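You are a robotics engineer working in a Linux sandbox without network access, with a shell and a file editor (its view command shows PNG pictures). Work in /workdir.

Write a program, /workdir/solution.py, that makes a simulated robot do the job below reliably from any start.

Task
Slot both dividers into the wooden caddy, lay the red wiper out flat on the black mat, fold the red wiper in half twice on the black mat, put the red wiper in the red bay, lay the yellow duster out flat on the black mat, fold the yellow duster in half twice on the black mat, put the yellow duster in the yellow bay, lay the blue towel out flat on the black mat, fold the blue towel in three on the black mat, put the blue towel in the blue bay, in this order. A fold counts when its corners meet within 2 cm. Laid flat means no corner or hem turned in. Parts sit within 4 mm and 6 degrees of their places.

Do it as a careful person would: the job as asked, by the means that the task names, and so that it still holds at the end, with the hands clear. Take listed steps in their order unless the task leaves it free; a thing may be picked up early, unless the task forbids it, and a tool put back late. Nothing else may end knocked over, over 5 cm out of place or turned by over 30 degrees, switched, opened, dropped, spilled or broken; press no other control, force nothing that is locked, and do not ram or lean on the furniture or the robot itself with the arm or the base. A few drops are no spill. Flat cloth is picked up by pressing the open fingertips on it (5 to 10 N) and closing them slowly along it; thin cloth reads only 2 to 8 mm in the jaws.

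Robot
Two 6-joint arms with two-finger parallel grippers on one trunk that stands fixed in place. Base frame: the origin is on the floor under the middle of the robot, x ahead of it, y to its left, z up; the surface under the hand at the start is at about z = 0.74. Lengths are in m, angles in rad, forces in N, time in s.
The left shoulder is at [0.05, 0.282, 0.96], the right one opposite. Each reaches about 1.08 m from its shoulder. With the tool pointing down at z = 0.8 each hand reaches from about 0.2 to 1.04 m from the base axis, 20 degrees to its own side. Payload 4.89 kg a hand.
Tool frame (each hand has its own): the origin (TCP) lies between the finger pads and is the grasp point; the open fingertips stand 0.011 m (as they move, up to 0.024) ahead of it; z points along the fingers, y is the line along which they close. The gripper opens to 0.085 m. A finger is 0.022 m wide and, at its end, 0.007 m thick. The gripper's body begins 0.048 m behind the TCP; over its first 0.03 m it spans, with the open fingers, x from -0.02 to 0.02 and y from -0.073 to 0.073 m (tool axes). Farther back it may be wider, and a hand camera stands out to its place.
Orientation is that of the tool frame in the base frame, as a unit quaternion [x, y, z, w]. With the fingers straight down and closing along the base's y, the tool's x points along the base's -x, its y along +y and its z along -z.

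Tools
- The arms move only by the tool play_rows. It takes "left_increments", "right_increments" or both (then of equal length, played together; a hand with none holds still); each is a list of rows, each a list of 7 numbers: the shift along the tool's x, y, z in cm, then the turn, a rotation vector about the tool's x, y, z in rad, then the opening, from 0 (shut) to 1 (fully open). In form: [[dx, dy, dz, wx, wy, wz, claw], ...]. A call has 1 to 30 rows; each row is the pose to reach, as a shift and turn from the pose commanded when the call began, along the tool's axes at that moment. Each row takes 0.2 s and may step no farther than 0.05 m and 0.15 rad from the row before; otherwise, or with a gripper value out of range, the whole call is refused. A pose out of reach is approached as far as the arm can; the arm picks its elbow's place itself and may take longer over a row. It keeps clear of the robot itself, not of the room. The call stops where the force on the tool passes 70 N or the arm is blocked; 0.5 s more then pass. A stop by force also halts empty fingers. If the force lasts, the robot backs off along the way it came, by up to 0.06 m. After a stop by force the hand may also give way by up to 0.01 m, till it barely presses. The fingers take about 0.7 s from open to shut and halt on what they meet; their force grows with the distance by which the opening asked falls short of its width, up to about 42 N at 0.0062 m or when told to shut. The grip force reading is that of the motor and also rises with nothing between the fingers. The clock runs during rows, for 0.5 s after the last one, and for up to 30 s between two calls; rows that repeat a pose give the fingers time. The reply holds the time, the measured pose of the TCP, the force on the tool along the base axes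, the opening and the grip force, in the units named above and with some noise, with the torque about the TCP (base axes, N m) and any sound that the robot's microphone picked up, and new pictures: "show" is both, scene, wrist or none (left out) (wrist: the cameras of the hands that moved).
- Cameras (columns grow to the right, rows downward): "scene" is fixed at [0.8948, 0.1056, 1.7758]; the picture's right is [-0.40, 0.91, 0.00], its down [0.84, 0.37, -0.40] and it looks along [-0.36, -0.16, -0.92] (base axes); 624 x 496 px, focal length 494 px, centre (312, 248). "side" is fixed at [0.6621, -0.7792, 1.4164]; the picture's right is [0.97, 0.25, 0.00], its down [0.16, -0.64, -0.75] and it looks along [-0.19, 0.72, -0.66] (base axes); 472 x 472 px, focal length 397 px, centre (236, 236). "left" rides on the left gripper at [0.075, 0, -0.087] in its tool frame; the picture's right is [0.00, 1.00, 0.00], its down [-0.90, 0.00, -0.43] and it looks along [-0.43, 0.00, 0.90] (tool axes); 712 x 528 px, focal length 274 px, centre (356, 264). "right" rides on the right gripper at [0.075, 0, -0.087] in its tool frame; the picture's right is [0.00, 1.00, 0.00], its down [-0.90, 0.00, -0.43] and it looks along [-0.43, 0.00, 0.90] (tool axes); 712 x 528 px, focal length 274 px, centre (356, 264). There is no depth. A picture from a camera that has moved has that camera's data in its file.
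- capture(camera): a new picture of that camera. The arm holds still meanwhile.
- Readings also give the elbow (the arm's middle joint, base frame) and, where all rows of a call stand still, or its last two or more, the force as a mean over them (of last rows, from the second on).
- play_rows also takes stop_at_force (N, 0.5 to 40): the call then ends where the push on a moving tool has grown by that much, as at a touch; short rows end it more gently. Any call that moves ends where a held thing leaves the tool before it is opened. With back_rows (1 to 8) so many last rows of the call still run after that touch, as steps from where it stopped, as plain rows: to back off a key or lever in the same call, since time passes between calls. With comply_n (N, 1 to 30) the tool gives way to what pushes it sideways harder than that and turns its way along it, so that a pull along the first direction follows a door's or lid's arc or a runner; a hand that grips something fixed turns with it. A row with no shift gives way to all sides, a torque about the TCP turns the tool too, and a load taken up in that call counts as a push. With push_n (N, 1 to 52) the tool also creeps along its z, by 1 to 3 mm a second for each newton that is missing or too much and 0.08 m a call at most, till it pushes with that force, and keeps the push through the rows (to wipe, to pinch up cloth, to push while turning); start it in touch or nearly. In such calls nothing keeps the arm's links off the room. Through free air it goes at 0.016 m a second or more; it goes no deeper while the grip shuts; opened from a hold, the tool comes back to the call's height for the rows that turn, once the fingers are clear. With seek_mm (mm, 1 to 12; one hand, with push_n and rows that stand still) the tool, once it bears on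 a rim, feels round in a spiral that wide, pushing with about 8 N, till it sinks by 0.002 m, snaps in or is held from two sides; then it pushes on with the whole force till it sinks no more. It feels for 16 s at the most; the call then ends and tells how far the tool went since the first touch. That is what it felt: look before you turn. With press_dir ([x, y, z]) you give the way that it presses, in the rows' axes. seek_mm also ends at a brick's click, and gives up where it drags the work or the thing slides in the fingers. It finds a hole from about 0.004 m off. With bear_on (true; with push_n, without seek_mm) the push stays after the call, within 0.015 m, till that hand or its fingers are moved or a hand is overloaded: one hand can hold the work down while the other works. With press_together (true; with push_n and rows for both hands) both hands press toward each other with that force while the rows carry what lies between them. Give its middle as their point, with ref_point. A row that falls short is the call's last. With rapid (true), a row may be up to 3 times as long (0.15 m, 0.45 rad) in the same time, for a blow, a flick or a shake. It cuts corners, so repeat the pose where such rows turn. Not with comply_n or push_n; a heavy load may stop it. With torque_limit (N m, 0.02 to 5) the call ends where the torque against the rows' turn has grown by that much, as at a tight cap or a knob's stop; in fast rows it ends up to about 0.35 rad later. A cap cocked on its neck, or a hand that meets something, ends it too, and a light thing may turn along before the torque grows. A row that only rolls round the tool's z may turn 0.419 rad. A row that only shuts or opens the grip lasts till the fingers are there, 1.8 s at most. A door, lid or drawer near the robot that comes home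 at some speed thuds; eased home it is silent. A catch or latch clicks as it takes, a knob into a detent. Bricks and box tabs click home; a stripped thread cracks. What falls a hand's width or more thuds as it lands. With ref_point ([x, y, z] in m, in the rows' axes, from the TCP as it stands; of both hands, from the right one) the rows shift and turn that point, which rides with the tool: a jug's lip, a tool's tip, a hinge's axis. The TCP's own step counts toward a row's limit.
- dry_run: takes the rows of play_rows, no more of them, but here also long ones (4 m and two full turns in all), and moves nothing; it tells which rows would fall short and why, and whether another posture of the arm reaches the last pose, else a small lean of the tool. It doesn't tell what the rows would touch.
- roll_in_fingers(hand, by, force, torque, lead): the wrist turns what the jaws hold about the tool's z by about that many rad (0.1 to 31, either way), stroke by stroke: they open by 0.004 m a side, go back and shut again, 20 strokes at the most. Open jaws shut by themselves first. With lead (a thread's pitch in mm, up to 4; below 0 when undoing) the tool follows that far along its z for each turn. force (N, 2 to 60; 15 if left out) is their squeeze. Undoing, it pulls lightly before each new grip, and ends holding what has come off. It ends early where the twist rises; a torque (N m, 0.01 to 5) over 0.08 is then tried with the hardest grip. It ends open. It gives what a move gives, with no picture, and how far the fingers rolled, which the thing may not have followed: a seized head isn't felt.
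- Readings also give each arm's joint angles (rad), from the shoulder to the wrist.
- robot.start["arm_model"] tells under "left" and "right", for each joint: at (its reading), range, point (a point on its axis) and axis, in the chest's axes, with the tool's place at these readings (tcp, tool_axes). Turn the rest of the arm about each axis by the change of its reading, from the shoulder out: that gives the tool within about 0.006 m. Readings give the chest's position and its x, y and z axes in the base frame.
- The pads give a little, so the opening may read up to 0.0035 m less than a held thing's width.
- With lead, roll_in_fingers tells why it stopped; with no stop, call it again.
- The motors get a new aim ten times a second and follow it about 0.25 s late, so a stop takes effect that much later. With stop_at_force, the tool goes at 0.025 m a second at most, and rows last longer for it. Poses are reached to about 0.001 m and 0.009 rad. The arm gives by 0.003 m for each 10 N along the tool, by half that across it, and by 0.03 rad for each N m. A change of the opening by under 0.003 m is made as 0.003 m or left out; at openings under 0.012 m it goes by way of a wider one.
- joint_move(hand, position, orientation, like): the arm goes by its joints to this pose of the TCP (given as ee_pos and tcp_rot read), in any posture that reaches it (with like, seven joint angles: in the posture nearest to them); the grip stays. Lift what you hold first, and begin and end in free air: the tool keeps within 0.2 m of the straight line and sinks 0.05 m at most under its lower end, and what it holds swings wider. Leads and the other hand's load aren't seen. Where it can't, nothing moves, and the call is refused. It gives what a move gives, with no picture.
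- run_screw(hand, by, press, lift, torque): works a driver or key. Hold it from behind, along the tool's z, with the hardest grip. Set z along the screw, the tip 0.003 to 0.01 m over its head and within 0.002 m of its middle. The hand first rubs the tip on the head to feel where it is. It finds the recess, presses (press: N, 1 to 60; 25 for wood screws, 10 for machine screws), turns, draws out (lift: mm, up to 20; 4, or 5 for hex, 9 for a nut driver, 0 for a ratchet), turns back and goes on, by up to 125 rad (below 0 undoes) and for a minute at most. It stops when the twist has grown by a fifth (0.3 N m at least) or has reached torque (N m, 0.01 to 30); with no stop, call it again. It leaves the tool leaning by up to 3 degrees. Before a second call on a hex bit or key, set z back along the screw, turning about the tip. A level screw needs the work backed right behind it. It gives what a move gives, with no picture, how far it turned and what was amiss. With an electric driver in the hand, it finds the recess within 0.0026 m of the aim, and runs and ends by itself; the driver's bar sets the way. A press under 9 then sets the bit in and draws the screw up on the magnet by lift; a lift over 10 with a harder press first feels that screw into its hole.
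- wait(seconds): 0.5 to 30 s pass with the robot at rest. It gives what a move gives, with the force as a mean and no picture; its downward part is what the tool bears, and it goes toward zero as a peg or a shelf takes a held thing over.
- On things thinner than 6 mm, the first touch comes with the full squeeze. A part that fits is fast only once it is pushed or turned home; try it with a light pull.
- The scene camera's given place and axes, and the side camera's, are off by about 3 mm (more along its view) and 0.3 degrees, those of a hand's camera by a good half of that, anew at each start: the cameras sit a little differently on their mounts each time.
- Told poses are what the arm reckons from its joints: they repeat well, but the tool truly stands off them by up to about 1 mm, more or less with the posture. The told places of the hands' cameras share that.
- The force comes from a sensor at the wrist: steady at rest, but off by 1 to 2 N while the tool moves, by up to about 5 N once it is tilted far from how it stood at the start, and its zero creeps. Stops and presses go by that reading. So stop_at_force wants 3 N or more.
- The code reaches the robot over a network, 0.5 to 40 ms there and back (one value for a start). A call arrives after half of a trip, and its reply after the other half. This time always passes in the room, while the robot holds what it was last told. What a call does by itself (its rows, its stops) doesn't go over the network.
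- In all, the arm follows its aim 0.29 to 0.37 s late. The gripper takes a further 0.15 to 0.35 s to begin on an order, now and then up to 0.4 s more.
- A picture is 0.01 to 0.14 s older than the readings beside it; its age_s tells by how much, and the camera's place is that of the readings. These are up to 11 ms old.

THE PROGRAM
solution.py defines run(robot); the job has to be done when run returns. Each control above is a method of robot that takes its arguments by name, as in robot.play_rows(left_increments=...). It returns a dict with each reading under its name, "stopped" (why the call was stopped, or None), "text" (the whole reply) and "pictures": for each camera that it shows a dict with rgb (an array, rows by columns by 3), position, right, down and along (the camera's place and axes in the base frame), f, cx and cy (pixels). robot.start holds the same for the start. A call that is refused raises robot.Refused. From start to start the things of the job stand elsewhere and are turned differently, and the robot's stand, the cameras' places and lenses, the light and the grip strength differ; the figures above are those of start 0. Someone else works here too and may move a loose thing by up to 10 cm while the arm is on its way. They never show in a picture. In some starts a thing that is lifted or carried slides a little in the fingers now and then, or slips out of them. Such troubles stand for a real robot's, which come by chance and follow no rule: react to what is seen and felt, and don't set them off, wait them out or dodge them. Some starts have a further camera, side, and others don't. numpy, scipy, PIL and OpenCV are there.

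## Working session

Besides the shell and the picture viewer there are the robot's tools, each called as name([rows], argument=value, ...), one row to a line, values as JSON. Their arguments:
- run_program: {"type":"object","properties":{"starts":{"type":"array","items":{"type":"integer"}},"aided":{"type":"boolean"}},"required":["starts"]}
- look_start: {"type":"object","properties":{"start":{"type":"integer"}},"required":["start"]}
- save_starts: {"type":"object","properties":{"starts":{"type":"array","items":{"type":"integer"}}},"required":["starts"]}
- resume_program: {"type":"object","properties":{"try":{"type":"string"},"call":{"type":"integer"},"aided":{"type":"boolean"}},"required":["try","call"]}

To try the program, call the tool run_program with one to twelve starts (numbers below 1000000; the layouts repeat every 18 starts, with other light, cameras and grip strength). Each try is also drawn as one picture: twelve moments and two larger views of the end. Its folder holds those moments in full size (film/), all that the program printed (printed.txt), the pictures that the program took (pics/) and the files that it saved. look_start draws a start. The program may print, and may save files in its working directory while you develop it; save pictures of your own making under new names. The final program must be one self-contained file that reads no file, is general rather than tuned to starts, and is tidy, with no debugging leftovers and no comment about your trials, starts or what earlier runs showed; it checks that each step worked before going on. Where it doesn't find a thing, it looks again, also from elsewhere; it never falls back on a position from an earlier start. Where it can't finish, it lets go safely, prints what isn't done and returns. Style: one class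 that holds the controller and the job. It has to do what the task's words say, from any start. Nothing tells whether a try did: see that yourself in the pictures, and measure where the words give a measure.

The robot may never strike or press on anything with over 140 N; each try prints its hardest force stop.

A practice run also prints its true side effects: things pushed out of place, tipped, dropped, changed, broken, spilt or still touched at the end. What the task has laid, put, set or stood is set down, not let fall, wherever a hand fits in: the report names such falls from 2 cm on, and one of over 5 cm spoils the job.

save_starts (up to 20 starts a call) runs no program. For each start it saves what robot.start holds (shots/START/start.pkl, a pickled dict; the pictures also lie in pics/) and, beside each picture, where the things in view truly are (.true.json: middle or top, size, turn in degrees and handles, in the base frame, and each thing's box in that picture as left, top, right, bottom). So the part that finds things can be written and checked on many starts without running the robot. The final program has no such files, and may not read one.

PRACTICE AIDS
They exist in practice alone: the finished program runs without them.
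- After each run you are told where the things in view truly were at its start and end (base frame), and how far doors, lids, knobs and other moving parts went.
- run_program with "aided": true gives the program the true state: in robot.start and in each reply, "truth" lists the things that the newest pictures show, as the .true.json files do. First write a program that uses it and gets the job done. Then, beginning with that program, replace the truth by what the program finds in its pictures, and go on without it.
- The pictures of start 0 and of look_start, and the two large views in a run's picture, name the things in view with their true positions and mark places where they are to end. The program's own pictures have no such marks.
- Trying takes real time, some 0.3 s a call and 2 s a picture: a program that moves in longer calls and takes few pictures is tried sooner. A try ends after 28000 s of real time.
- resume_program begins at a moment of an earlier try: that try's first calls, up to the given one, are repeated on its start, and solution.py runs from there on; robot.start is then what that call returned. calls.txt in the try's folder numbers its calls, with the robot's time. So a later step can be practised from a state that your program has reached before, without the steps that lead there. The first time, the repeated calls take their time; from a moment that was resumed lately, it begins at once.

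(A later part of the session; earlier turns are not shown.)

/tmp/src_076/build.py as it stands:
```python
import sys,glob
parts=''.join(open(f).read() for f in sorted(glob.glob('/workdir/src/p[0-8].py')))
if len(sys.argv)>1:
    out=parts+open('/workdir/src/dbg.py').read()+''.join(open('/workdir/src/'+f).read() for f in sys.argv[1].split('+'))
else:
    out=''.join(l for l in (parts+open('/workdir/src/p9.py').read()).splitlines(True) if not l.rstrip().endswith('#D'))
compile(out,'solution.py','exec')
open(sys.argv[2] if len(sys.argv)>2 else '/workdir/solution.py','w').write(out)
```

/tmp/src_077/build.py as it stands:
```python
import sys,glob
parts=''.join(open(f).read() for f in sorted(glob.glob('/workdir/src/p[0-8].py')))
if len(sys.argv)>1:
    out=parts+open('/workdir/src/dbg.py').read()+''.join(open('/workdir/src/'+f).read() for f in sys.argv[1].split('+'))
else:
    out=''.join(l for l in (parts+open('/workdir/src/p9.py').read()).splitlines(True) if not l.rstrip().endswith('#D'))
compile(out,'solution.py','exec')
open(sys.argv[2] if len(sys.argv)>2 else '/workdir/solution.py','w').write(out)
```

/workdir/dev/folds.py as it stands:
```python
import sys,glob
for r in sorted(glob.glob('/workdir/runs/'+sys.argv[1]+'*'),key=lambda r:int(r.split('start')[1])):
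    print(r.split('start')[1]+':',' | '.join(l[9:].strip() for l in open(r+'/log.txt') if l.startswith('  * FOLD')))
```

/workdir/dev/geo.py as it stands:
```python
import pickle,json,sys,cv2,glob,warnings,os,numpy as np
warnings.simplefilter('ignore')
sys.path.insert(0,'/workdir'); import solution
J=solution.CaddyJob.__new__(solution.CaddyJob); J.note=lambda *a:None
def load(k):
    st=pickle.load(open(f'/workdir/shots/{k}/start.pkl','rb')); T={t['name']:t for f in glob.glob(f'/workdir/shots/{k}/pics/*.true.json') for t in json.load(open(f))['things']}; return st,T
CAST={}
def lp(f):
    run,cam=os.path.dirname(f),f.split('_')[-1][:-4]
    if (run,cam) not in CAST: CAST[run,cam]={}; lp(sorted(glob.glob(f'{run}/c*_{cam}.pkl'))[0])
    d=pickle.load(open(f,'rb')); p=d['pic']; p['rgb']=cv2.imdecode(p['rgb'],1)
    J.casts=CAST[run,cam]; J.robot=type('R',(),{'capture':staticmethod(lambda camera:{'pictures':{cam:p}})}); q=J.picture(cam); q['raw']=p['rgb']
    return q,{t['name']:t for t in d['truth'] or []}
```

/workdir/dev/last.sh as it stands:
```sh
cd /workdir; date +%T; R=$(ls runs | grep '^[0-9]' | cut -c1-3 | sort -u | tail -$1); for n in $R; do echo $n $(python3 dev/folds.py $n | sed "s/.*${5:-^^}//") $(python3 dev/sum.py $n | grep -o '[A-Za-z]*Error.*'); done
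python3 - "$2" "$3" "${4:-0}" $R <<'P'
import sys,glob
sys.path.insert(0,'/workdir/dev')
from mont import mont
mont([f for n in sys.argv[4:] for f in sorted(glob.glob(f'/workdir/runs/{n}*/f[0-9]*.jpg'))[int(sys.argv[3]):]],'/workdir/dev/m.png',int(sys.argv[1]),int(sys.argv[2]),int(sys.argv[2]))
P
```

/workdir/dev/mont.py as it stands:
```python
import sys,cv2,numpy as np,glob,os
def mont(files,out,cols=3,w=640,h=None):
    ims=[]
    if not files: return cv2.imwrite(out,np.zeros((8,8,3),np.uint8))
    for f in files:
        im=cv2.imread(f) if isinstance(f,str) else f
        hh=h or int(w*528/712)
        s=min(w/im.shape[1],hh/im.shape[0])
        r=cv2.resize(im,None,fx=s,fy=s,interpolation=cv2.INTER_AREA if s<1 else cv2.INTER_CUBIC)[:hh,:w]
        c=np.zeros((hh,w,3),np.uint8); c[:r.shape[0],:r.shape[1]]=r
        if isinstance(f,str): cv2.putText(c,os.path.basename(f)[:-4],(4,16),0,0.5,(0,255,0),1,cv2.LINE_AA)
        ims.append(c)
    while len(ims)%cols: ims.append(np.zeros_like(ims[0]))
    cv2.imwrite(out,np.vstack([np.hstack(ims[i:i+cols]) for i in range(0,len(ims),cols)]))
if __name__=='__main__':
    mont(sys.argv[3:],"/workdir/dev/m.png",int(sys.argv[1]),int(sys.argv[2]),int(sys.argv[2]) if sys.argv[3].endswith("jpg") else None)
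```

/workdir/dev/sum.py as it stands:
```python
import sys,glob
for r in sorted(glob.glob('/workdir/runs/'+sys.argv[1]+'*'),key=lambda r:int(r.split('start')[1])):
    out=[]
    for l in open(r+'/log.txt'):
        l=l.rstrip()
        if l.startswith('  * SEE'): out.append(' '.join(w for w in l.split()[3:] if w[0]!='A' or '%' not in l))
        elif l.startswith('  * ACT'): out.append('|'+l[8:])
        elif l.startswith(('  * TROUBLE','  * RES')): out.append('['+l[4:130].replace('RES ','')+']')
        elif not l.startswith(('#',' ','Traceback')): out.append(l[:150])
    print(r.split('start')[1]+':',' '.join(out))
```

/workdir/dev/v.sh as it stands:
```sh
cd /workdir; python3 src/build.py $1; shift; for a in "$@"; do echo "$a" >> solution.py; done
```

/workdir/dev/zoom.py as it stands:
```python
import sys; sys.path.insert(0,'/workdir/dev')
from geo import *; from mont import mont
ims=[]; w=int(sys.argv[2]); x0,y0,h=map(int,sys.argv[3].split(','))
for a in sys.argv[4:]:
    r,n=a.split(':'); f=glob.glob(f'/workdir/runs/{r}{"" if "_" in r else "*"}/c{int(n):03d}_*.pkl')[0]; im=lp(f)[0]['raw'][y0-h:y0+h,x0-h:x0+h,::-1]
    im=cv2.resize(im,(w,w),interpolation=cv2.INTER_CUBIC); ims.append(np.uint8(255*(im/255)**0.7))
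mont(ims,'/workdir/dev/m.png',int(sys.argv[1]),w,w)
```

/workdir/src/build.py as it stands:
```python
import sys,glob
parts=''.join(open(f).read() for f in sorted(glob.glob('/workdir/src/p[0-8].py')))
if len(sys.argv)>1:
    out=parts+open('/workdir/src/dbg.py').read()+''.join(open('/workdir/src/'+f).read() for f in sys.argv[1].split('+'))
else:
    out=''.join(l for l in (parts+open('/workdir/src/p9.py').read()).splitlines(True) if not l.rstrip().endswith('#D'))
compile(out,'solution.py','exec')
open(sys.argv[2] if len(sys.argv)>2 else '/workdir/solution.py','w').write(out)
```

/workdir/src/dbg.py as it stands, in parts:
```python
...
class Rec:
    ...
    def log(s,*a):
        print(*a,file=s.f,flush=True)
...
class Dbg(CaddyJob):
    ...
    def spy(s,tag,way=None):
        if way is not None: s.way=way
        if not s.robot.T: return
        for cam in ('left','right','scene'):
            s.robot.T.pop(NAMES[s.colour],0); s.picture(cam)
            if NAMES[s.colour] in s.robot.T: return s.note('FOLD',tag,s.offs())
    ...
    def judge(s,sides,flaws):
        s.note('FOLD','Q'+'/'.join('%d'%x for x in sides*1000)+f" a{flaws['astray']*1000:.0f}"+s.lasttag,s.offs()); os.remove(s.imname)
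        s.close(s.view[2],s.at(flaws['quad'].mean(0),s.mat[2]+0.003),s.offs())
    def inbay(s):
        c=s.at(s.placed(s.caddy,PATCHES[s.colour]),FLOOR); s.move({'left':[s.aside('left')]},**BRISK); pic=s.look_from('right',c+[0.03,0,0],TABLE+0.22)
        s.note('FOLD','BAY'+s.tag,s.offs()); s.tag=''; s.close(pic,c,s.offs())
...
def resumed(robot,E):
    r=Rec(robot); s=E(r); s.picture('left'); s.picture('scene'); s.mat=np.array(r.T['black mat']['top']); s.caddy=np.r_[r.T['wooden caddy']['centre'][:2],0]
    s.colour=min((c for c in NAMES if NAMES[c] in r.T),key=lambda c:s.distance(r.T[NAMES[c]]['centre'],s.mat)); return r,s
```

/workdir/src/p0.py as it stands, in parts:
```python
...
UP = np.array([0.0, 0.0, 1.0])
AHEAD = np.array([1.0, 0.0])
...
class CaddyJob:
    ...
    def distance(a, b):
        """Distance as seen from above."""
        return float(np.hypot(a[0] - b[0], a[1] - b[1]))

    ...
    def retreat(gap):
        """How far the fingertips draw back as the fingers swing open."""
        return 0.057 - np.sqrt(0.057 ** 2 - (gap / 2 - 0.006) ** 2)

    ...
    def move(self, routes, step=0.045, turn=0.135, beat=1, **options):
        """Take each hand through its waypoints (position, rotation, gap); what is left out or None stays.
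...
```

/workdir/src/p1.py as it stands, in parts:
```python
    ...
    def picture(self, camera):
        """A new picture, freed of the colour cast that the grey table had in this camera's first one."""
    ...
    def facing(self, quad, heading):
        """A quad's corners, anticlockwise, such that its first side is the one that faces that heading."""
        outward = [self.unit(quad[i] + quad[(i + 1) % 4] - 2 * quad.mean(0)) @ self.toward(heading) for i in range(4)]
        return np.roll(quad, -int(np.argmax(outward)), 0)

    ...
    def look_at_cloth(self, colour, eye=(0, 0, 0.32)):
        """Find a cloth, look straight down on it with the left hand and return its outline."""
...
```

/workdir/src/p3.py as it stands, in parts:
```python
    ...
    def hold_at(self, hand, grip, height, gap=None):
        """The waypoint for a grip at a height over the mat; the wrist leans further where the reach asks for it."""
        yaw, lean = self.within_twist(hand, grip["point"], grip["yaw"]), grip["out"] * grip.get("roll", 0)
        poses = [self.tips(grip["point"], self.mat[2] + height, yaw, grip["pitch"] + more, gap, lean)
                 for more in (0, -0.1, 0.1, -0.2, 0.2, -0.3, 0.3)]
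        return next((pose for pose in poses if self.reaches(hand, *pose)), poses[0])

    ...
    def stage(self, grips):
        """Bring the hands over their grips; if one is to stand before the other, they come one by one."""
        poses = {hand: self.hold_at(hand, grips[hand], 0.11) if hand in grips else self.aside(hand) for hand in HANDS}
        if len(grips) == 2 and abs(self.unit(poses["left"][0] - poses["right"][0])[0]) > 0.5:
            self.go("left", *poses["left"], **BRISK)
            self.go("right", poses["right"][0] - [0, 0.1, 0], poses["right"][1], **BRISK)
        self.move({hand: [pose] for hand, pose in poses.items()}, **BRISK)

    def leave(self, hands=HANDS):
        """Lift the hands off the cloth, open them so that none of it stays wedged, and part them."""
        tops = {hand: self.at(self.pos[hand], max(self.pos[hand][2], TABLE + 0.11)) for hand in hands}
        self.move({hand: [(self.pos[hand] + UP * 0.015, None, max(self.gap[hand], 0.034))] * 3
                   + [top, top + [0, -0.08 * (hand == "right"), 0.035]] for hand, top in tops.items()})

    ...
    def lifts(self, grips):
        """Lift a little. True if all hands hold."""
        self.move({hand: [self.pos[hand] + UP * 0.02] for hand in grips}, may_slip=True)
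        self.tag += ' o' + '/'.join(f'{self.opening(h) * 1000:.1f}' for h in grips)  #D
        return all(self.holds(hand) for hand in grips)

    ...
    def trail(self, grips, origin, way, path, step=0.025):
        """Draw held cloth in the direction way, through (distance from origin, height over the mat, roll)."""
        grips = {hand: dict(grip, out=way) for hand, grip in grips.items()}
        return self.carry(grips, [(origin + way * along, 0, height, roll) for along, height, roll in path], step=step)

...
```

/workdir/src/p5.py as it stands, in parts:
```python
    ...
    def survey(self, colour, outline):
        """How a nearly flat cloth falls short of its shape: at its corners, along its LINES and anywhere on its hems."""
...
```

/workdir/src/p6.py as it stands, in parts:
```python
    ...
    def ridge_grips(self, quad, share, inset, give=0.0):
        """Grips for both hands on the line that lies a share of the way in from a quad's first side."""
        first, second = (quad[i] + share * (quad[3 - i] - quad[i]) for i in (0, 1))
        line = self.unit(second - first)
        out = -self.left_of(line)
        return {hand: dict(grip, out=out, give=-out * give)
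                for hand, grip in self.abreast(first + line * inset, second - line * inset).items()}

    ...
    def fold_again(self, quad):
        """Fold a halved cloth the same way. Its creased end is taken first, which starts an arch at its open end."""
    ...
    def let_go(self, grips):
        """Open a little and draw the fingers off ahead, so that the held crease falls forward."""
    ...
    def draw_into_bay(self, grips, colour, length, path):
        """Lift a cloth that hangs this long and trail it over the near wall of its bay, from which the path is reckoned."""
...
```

resume_program(try="078_start9", call=95, aided=true)

```text
start 9: the program ran to its end; ended at 233 s after 46 calls; force stops 0; side effects: none; picture: runs/096_start9/film.png
truly, at the start (base frame, m): long divider middle [0.884, -0.261, 0.772], turned -75.0 degrees; short divider middle [0.845, -0.272, 0.772], turned -75.0 degrees; red wiper middle [0.755, 0.108, 0.756], its own corners [[0.705, 0.199, 0.759], [0.694, 0.117, 0.741], [0.8, 0.088, 0.741], [0.738, 0.187, 0.745]], 21% lying open; black mat top [0.512, 0.075, 0.744], turned -90.0 degrees; red bay top [0.472, -0.205, 0.746], turned -90.0 degrees; yellow duster middle [0.954, 0.109, 0.756], its own corners [[0.992, 0.213, 0.743], [0.954, 0.131, 0.74], [0.879, 0.003, 0.741], [0.961, 0.138, 0.777]], 23% lying open; yellow bay top [0.662, -0.205, 0.746], turned -90.0 degrees; blue towel middle [0.748, 0.371, 0.756], its own corners [[0.781, 0.459, 0.741], [0.807, 0.351, 0.742], [0.753, 0.256, 0.744], [0.641, 0.367, 0.741]], 29% lying open; blue bay top [0.567, -0.36, 0.746], turned -90.0 degrees; wooden caddy middle [0.567, -0.275, 0.762], turned -90.0 degrees; red scrap tray middle [0.727, 0.515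, 0.756], turned -90.0 degrees; divider rest middle [0.864, -0.267, 0.752], turned -75.0 degrees
truly, at the end (base frame, m): long divider middle [0.884, -0.261, 0.772], turned -75.0 degrees; short divider middle [0.845, -0.272, 0.772], turned -75.0 degrees; red wiper middle [0.514, -0.186, 0.752], its own corners [[0.452, -0.25, 0.747], [0.437, -0.225, 0.748], [0.441, -0.227, 0.75], [0.451, -0.235, 0.751]], 27% lying open; black mat top [0.512, 0.075, 0.744], turned -90.0 degrees; red bay top [0.472, -0.205, 0.746], turned -90.0 degrees; yellow duster middle [0.954, 0.109, 0.756], its own corners [[0.992, 0.213, 0.743], [0.954, 0.131, 0.74], [0.879, 0.003, 0.741], [0.961, 0.138, 0.777]], 23% lying open; yellow bay top [0.662, -0.205, 0.746], turned -90.0 degrees; blue towel middle [0.748, 0.371, 0.756], its own corners [[0.781, 0.459, 0.741], [0.807, 0.351, 0.742], [0.753, 0.256, 0.744], [0.641, 0.367, 0.741]], 29% lying open; blue bay top [0.567, -0.36, 0.746], turned -90.0 degrees; wooden caddy middle [0.567, -0.275, 0.762], turned -90.0 degrees; red scrap tray middle [0.727, 0.515, 0.756], turned -90.0 degrees; blue impeller middle [0.677, 0.64, 0.758], turned -78.0 degrees; cracked impeller middle [0.787, 0.64, 0.758], turned -90.0 degrees; divider rest middle [0.864, -0.267, 0.752], turned -75.0 degrees
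```

```bash
cd /workdir; sh dev/last.sh 1 3 420 1; cp dev/m.png dev/m2.png; python3 dev/zoom.py 4 420 356,290,100 $(grep -E "camera': '(right|left)" runs/096*/log.txt | sed 's/#\([0-9]*\).*/096:\1/' | tail -8 | sed -n '1p;2p;5p;6p')
```

```text
12:55:18
096 9: Q257/129/256/128 a3 01:5,-1 32:2,-2 h10 | air -5,3 8,-7 2,0 -4,3 | down -6,1 10,-9 0,3 -4,5 =21 h33 | Q126/130/131/138 a7 o4.4 o4.0 -6,2 10,-9 1,3 -4,5 =20 h20 | st -6,3 7,-10 1,2 -3,4 =18 h27 | air 0,10 6,-14 2,-6 -8,9 | r -5,12 4,-14 5,-4 -4,6 =28 h35 | r -6,12 4,-14 5,-4 -4,6 =29 h34 | down -6,12 4,-14 5,-4 -4,6 =29 h31 | BAY o6.4/2.4 -7,16 8,-9 4,-7 -6,1 =29 h39
```

View /workdir/dev/m.png

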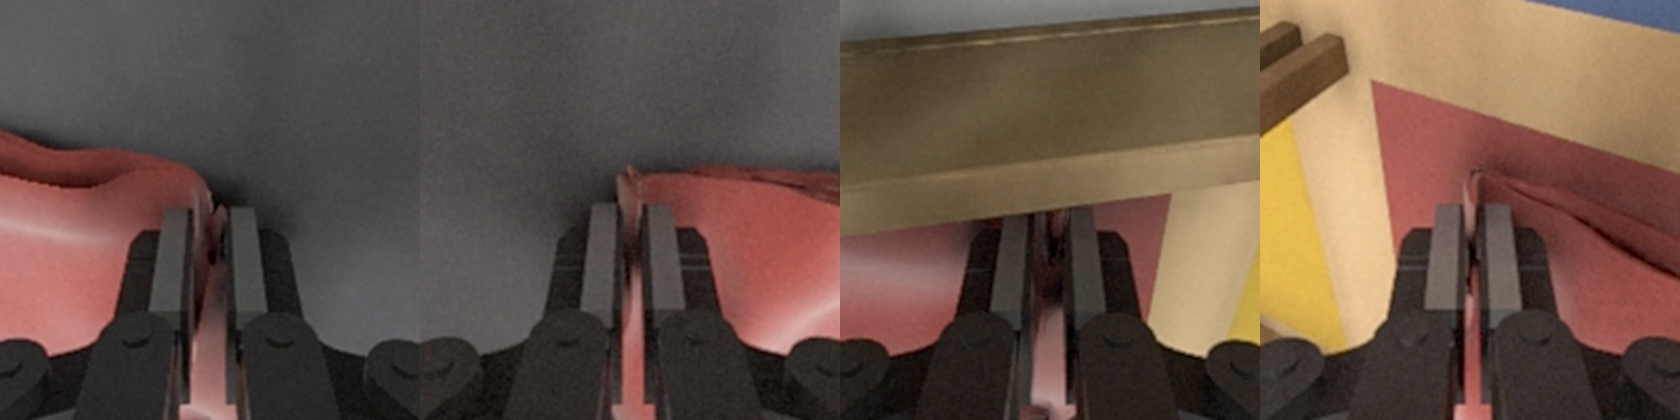

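```bash
cd /workdir
cat > src/x97.py <<'E'
NAR=.022; HT=.009; BACK=-.2; RR=.3
class E(Dbg):
    def stagepic(s,grips):
        if len(grips)==2: s.spy('st'); s.picture('right')
    def gather(s,grips,gap,narrowed,layers): Dbg.gather(s,grips,gap,NAR if gap>.08 else narrowed,layers)
    def close_on(s,grips,h): Dbg.close_on(s,grips,HT if h==.012 else h)
    def trail_down(s,grips,roll):
        s.spy('air')
        path=((-0.13,0.125),(-0.08,0.092),(-0.03,0.06),(0.015,0.028),(0.065,0.01),(0.09,0.005))
        grips=s.trail(grips,s.mat[:2],AHEAD,[(*p,roll) for p in path]+[(0.09,0.005,0),(0.09,0.004,BACK),(0.09,0.004,BACK),(0.09,0.005,0)])
        s.spy('down')
        s.move({h:[(None,None,0.024)]*4+[s.pos[h]+UP*0.04] for h in grips},step=0.02); s.leave()
    def stow_packet(s,colour,quad):
        share=1-0.107/s.distance(quad[:2].mean(0),quad[2:].mean(0))
        grips={h:dict(g,roll=RR) for h,g in s.ridge_grips(quad,share,0.016).items()}
        s.stage(grips)
        s.move({h:[s.hold_at(h,dict(g,point=g['point']+g['out']*.008),z-s.retreat(.05),.05) for z in (0.06,0.02,0.001,0.001)] for h,g in grips.items()})
        s.stagepic(grips)
        s.move({h:[s.hold_at(h,dict(g,point=g['point']+g['out']*a),z,gap) for a,z,gap in ((.005,.001,.03),(.005,.001,.03),(.002,.001,.016),(.002,.001,.016),(0,.003,0.),(0,.003,0.))] for h,g in grips.items()},may_slip=True)
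        s.stagepic(grips); s.lifts(grips)
        s.let_go(s.draw_into_bay(grips,colour,0.107,((0.02,0.105,0.5),(0.07,0.06,0.5),(0.11,0.02,0.45),(0.13,0.008,0.35))))
    def folded(s,colour,size):
        s.outline=o=s.look_at_cloth(colour,(0.11,0,0.19)); f=s.survey(colour,o)
        s.judge(np.linalg.norm(f['quad']-np.roll(f['quad'],-1,0),axis=1),f); return f['quad']
def run(robot):
    r,s=resumed(robot,E); c=s.colour; side=.255
    try:
        s.fold_again(s.facing(s.folded(c,(side,side/2)),np.pi/2))
        q=s.folded(c,0); s.stow_packet(c,q); s.inbay()
    except Exception: r.log(traceback.format_exc())
E
sh dev/v.sh x97.py
```

```text
(no output)
```

resume_program(try="078_start9", call=95, aided=true)

```text
start 9: the program ran to its end; ended at 229 s after 42 calls; force stops 0; side effects: none; picture: runs/097_start9/film.png
truly, at the start (base frame, m): long divider middle [0.884, -0.261, 0.772], turned -75.0 degrees; short divider middle [0.845, -0.272, 0.772], turned -75.0 degrees; red wiper middle [0.755, 0.108, 0.756], its own corners [[0.705, 0.199, 0.759], [0.694, 0.117, 0.741], [0.8, 0.088, 0.741], [0.738, 0.187, 0.745]], 21% lying open; black mat top [0.512, 0.075, 0.744], turned -90.0 degrees; red bay top [0.472, -0.205, 0.746], turned -90.0 degrees; yellow duster middle [0.954, 0.109, 0.756], its own corners [[0.992, 0.213, 0.743], [0.954, 0.131, 0.74], [0.879, 0.003, 0.741], [0.961, 0.138, 0.777]], 23% lying open; yellow bay top [0.662, -0.205, 0.746], turned -90.0 degrees; blue towel middle [0.748, 0.371, 0.756], its own corners [[0.781, 0.459, 0.741], [0.807, 0.351, 0.742], [0.753, 0.256, 0.744], [0.641, 0.367, 0.741]], 29% lying open; blue bay top [0.567, -0.36, 0.746], turned -90.0 degrees; wooden caddy middle [0.567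, -0.275, 0.762], turned -90.0 degrees; red scrap tray middle [0.727, 0.515, 0.756], turned -90.0 degrees; divider rest middle [0.864, -0.267, 0.752], turned -75.0 degrees
truly, at the end (base frame, m): long divider middle [0.884, -0.261, 0.772], turned -75.0 degrees; short divider middle [0.845, -0.272, 0.772], turned -75.0 degrees; red wiper middle [0.461, -0.204, 0.75], its own corners [[0.396, -0.257, 0.747], [0.384, -0.254, 0.747], [0.405, -0.265, 0.749], [0.406, -0.264, 0.753]], 28% lying open; black mat top [0.512, 0.075, 0.744], turned -90.0 degrees; red bay top [0.472, -0.205, 0.746], turned -90.0 degrees; yellow duster middle [0.954, 0.109, 0.756], its own corners [[0.992, 0.213, 0.743], [0.954, 0.131, 0.74], [0.879, 0.003, 0.741], [0.961, 0.138, 0.777]], 23% lying open; yellow bay top [0.662, -0.205, 0.746], turned -90.0 degrees; blue towel middle [0.748, 0.371, 0.756], its own corners [[0.781, 0.459, 0.741], [0.807, 0.351, 0.742], [0.753, 0.256, 0.744], [0.641, 0.367, 0.741]], 29% lying open; blue bay top [0.567, -0.36, 0.746], turned -90.0 degrees; wooden caddy middle [0.567, -0.275, 0.762], turned -90.0 degrees; red scrap tray middle [0.727, 0.515, 0.756], turned -90.0 degrees; blue impeller middle [0.677, 0.64, 0.758], turned -78.0 degrees; cracked impeller middle [0.787, 0.64, 0.758], turned -90.0 degrees; divider rest middle [0.864, -0.267, 0.752], turned -75.0 degrees
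```

```bash
cd /workdir; sh dev/last.sh 1 3 420 1; cp dev/m.png dev/m2.png; python3 dev/zoom.py 4 420 356,290,100 $(grep -E "camera': '(right|left)" runs/097*/log.txt | sed 's/#\([0-9]*\).*/097:\1/' | tail -7 | head -4)
```

```text
12:58:30
097 9: Q257/129/256/128 a3 01:5,-1 32:2,-2 h10 | air -2,1 4,-4 2,1 -4,3 | down -12,0 4,-4 4,2 4,3 =17 h39 | Q127/131/128/130 a1 o4.4 o4.0 -12,0 4,-4 4,2 4,2 =17 h14 | st -12,0 4,-4 4,2 4,2 =17 h14 | st -8,-1 8,-6 0,3 -1,3 =17 h20 | air 3,-9 16,-6 -6,6 -12,9 | down 2,-3 14,-6 -7,5 -8,5 =25 h23 | BAY o10.8/9.6 2,-3 14,-6 -7,5 -8,4 =25 h18
```

View /workdir/dev/m.png

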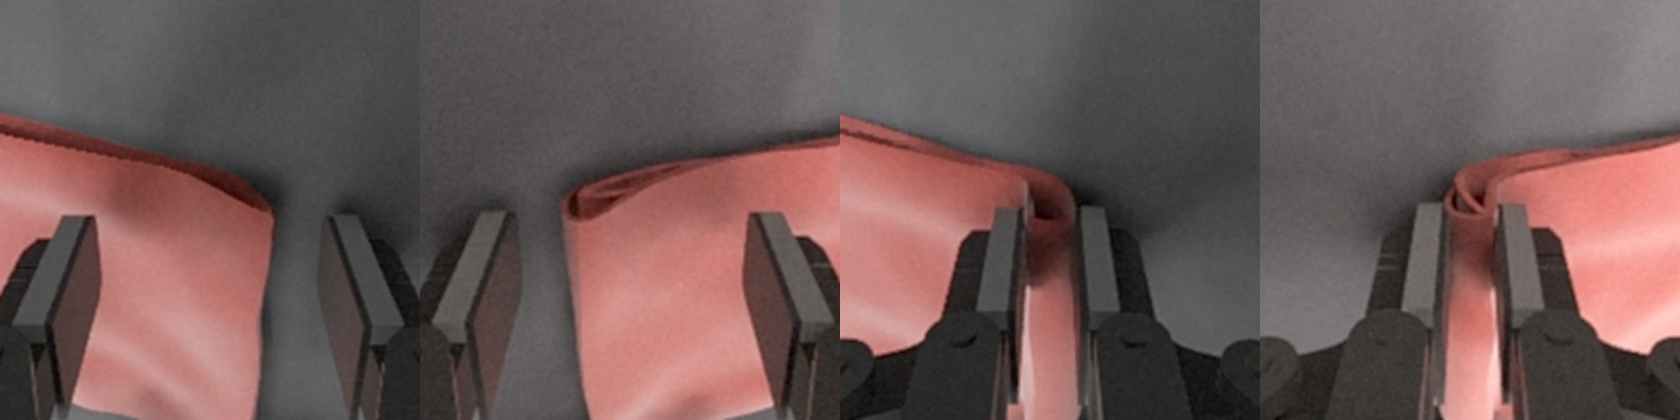

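```bash
cd /workdir; wc -l src/*.py; cat src/p0.py
```

```text
     8 src/build.py
   122 src/dbg.py
     7 src/e20.py
    68 src/e21.py
     5 src/e22.py
    14 src/e24.py
    37 src/e25.py
     8 src/e29.py
    34 src/e30.py
    27 src/e31.py
    26 src/e32.py
    34 src/e33.py
    46 src/e39.py
    28 src/e41.py
     6 src/e43.py
     8 src/e45.py
    17 src/e77.py
    51 src/fake.py
     1 src/nil.py
   234 src/p0.py
   155 src/p1.py
   207 src/p2.py
   169 src/p3.py
   123 src/p4.py
   226 src/p5.py
   131 src/p6.py
    20 src/p8.py
    52 src/x21.py
    27 src/x39.py
    75 src/x43.py
    28 src/x52.py
    42 src/x54.py
    53 src/x58.py
    23 src/x60.py
    11 src/x62.py
    57 src/x66.py
    41 src/x67.py
    19 src/x68.py
    17 src/x70.py
    19 src/x71.py
    34 src/x72.py
    32 src/x75.py
    14 src/x79.py
    29 src/x80.py
    24 src/x84.py
    35 src/x85.py
    32 src/x87.py
    21 src/x95.py
    30 src/x97.py
  2527 total
"""Slot two dividers into a caddy, then lay out, fold and stow three cloths."""
import itertools
import re

import cv2
import numpy as np
from scipy import ndimage
from scipy.spatial.transform import Rotation

HANDS = ("left", "right")
SIDE = {"left": 1, "right": -1}
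OTHER = {"left": "right", "right": "left"}
BRISK = dict(step=0.07, turn=0.3, rapid=True)   # pace for moves through free air
SWING = 5                   # rows that one swing of a hanging cloth lasts; moves of that length leave it still
UP = np.array([0.0, 0.0, 1.0])
AHEAD = np.array([1.0, 0.0])
TABLE = 0.74                # height of the work surface
JAW = 0.085                 # full opening of a gripper
FINGERTIP = 0.024           # nearly shut fingertips stand this far ahead of the TCP
MAT_SIZE, MAT_THICKNESS = 0.33, 0.004
PINCH = 0.04                # opening with which flat cloth is pinched up
HEM_INSET = 0.016           # a finger this far in from a hem stands fully on the cloth
NARROW = 0.013              # opening with which the fingertips press and wipe
CLOTHS = {"red": (0.255, 0.255), "yellow": (0.255, 0.255), "blue": (0.255, 0.276)}
LINES = ((0, 1), (1, 2), (2, 3), (3, 0), (0, 2), (1, 3))    # the hems and diagonals of a cloth, by their corners
COLOURS = {"red": (2, 15, 0.42), "yellow": (47, 11, 0.45), "blue": (216, 16, 0.3)}  # hue, its spread, least saturation

# The caddy in its own axes, x along its long sides. Boxes are (middle x, middle y, size x, size y).
CADDY = (0, 0, 0.394, 0.324)
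PATCHES = {"red": (-0.095, 0.07, 0.158, 0.142), "yellow": (0.095, 0.07, 0.158, 0.142), "blue": (0, -0.085, 0.348, 0.11)}
SLOTS = {"long": (0, -0.016, 0.372, 0.006), "short": (0, 0.0695, 0.006, 0.163)}
FLOOR, POSTS, RIM = TABLE + 0.006, TABLE + 0.04, TABLE + 0.044
DIVIDER_HEIGHT, DIVIDER_TOP = 0.048, TABLE + 0.056      # the top of one that stands in the rest


class CaddyJob:
    """The controller and the job. A step that goes wrong raises RuntimeError and is tried again."""

    def __init__(self, robot):
        self.robot = robot
        self.state = dict(robot.start)
        self.pos, self.rot, self.gap = {}, {}, {}   # what each hand was last told
        self.unsure = set()                         # hands whose aim the robot has changed by itself
        for hand in HANDS:
            self.pos[hand], self.rot[hand] = self.measured(hand)
            self.gap[hand] = min(JAW, self.opening(hand))
            self.gap[hand] *= self.gap[hand] > 0.012  #D
        self.mat = self.caddy = None
        self.casts = {}                             # each camera's colour cast
        self.missed = []                            # places where a pinch has just come up empty

    # ------------------------------------------------------------------ geometry

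    @staticmethod
    def unit(v):
        return np.asarray(v, float) / max(np.linalg.norm(v), 1e-9)

    @staticmethod
    def distance(a, b):
        """Distance as seen from above."""
        return float(np.hypot(a[0] - b[0], a[1] - b[1]))

    @staticmethod
    def heading(v):
        return float(np.arctan2(v[1], v[0]))

    @staticmethod
    def toward(angle):
        return np.array([np.cos(angle), np.sin(angle)])

    @staticmethod
    def left_of(v):
        return np.array([-v[1], v[0]])

    @staticmethod
    def wrap(angle, period=2 * np.pi):
        return (angle + period / 2) % period - period / 2

    @staticmethod
    def at(xy, z):
        return np.array([xy[0], xy[1], z], float)

    @staticmethod
    def spin(angle):
        return Rotation.from_rotvec(UP * angle)

    @staticmethod
    def down(yaw=0.0, pitch=0.0, roll=0.0):
        """Fingers down and closing across the heading yaw; pitch leans the wrist toward that heading."""
        return Rotation.from_euler("ZYX", [yaw, np.pi + pitch, roll])

    def yaw(self, rot):
        return self.wrap(self.heading(rot.apply([0, 1, 0])) - np.pi / 2)

    @staticmethod
    def retreat(gap):
        """How far the fingertips draw back as the fingers swing open."""
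        return 0.057 - np.sqrt(0.057 ** 2 - (gap / 2 - 0.006) ** 2)

    def tips(self, xy, z, yaw, pitch=0.0, gap=None, lean=(0, 0)):
        """The waypoint that puts the lowest edge of the fingertips at height z over xy, the wrist tilted by lean."""
        rot = Rotation.from_rotvec(self.at(self.left_of(lean), 0)) * self.down(yaw, pitch)
        edge = np.abs(rot.as_matrix()[2, :2]) @ [0.011, 0.007 + (gap or 0) / 2]
        return self.at(xy, z + edge) - rot.apply(UP * FINGERTIP), rot, gap

    # ------------------------------------------------------------------ the arms

    @staticmethod
    def arm_base(hand):
        return np.array([0.06, 0.42 * SIDE[hand], 0.96])

    def easy_yaw(self, hand, pos):
        """The yaw at which the last joint is in the middle of its range."""
        reach = np.asarray(pos[:2]) - self.arm_base(hand)[:2]
        return self.heading(reach) + SIDE[hand] * np.arcsin(min(1.0, 0.127 / np.linalg.norm(reach)))

    def unwound(self, hand, pos, yaw):
        middle = self.easy_yaw(hand, pos)
        return middle + self.wrap(yaw - middle)

    def within_twist(self, hand, pos, yaw):
        middle = self.easy_yaw(hand, pos)
        return float(np.clip(yaw, middle - 2.96, middle + 2.96))

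    def wrist(self, hand, pos, rot):
        """The three wrist joints, from the tool inward."""
        outer = pos - rot.apply(UP * 0.242)
        normal = self.at(self.left_of(self.toward(self.easy_yaw(hand, outer))), 0)
        middle = outer - 0.1 * self.unit(np.cross(rot.apply(UP), normal))
        return outer, middle, middle + SIDE[hand] * 0.127 * normal

    def reaches(self, hand, pos, rot, *_):
        outer, middle, inner = self.wrist(hand, pos, rot) - self.arm_base(hand)
        return np.linalg.norm(inner) < 0.805 and np.linalg.norm(outer) > 0.288 and min(middle[0], outer[0] - 0.05) > 0.06

    def nearest(self, hand, pos):
        """The place nearest to pos that a hand reaches with its fingers down."""
        inward = self.at(self.unit((self.arm_base(hand) - pos)[:2]), 0)
        places = (pos + inward * shift for shift in sorted(np.arange(-0.2, 0.6, 0.01), key=abs))
        return next((place for place in (pos, *places) if self.reaches(hand, place, self.down())), pos)

    def clearance(self, poses):
        """The least room between the two hands and wrists, each taken as a set of balls."""
        hand_balls = (((0, 0.045, -0.055), 0.025), ((0, -0.045, -0.055), 0.025), ((0.075, 0, -0.095), 0.028),
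                      ((-0.04, 0, -0.12), 0.03), ((0, 0, -0.12), 0.045), ((0, 0, -0.18), 0.045))
        balls = []
        for hand, (pos, rot, *_) in poses.items():
            outer, middle, inner = self.wrist(hand, pos, rot)
            balls.append([(pos + rot.apply(centre), radius) for centre, radius in hand_balls]
                         + [(outer, 0.055), (middle, 0.055), (middle + 0.3 * (middle - outer), 0.05), (inner, 0.06)])
        return min(np.linalg.norm(p - q) - r - s for (p, r), (q, s) in itertools.product(*balls))

    def measured(self, hand):
        return np.array(self.state[hand + "_ee_pos"]), Rotation.from_quat(self.state[hand + "_tcp_rot"])

    def opening(self, hand):
        return self.state[hand + "_opening"]

    def force(self, hand):
        return np.array(self.state[hand + "_wrist_force"])

    def holds(self, hand):
        return self.gap[hand] == 0 and self.opening(hand) > 0.001

    def play(self, paths, may_slip=False, **options):
        """Play rows given as (position, rotation, gap) in the base frame. True if they ended at a touch."""
        count = max(len(path) for path in paths.values())
        paths = {hand: list(path) + [path[-1]] * (count - len(path)) for hand, path in paths.items()}
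        for first in range(0, max(count - 1, 1), 29):
            rows = {}
            for hand, path in paths.items():
                back = self.rot[hand].inv()
                rows[hand + "_increments"] = [
                    np.r_[100 * back.apply(pos - self.pos[hand]), (back * rot).as_rotvec(), min(gap / JAW, 1)].tolist()
                    for pos, rot, gap in path[first:first + 30]]
            self.state.update(self.robot.play_rows(**rows, **options))
            stopped, short = self.state["stopped"] or "", False
            yielding, row = bool(stopped) or "push_n" in options, re.search(r"row (\d+)", stopped)
            last = min(first + (int(row[1]) if row else 30), count) - 1
            for hand, path in paths.items():
                self.pos[hand], self.rot[hand], self.gap[hand] = path[last]
                pos, rot = self.measured(hand)
                shift, turn = np.linalg.norm(pos - self.pos[hand]), (rot * self.rot[hand].inv()).magnitude()
                short |= shift > 0.03 or turn > 0.14
                if yielding or hand in self.unsure or shift > 0.003:
                    self.pos[hand] = pos
                if turn > 0.03:
                    self.rot[hand] = rot
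                (self.unsure.add if yielding else self.unsure.discard)(hand)
            if "left the tool" in stopped:
                if not may_slip and any(self.gap[hand] == 0 and not self.holds(hand) for hand in paths):
                    raise RuntimeError("something slipped out of the fingers")
                return self.move({hand: path[last:] for hand, path in paths.items()}, may_slip=may_slip, **options)
            if stopped and "stop_at_force" in options:
                return True
            if stopped or (short and "push_n" not in options):
                raise RuntimeError(stopped or "a pose is out of reach")
        return False

    def move(self, routes, step=0.045, turn=0.135, beat=1, **options):
        """Take each hand through its waypoints (position, rotation, gap); what is left out or None stays.

        Each leg lasts a multiple of beat rows.
        """
        paths = {hand: [] for hand in routes}
        now = {hand: (self.pos[hand], self.rot[hand], self.gap[hand]) for hand in routes}
        for leg in range(max(len(route) for route in routes.values())):
            goal, turns, count = {}, {}, 1
            for hand, route in routes.items():
                point = route[min(leg, len(route) - 1)]
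                point = (*point, None, None) if isinstance(point, tuple) else (point, None, None)
                goal[hand] = tuple(old if new is None else new for old, new in zip(now[hand], point))
                (p0, r0, _), (p1, r1, _) = now[hand], goal[hand]
                angle = self.unwound(hand, p1, self.yaw(r1)) - self.unwound(hand, p0, self.yaw(r0))
                lean = ((self.spin(angle) * r0).inv() * r1).as_rotvec()
                turns[hand] = angle, lean
                count = max(count, np.linalg.norm(p1 - p0) / step, (abs(angle) + np.linalg.norm(lean)) / turn)
            for hand in routes:
                (p0, r0, _), (p1, _, gap), (angle, lean) = now[hand], goal[hand], turns[hand]
                paths[hand] += [(p0 + (p1 - p0) * f, self.spin(angle * f) * r0 * Rotation.from_rotvec(lean * f), gap)
                                for f in np.linspace(0, 1, beat * int(np.ceil(count / beat)) + 1)[1:]]
            now = goal
        return self.play(paths, **options)

    def go(self, hand, pos=None, rot=None, gap=None, **options):
        return self.move({hand: [(pos, rot, gap)]}, **options)

    def rise(self, hands=HANDS, height=0.1):
        self.move({hand: [self.at(self.pos[hand], max(self.pos[hand][2], TABLE + height))] for hand in hands})

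    def aside(self, hand):
        """Where a hand waits while the other one works over the mat."""
        return self.mat + [0.03, SIDE[hand] * 0.38, 0.27], self.down(), JAW
```

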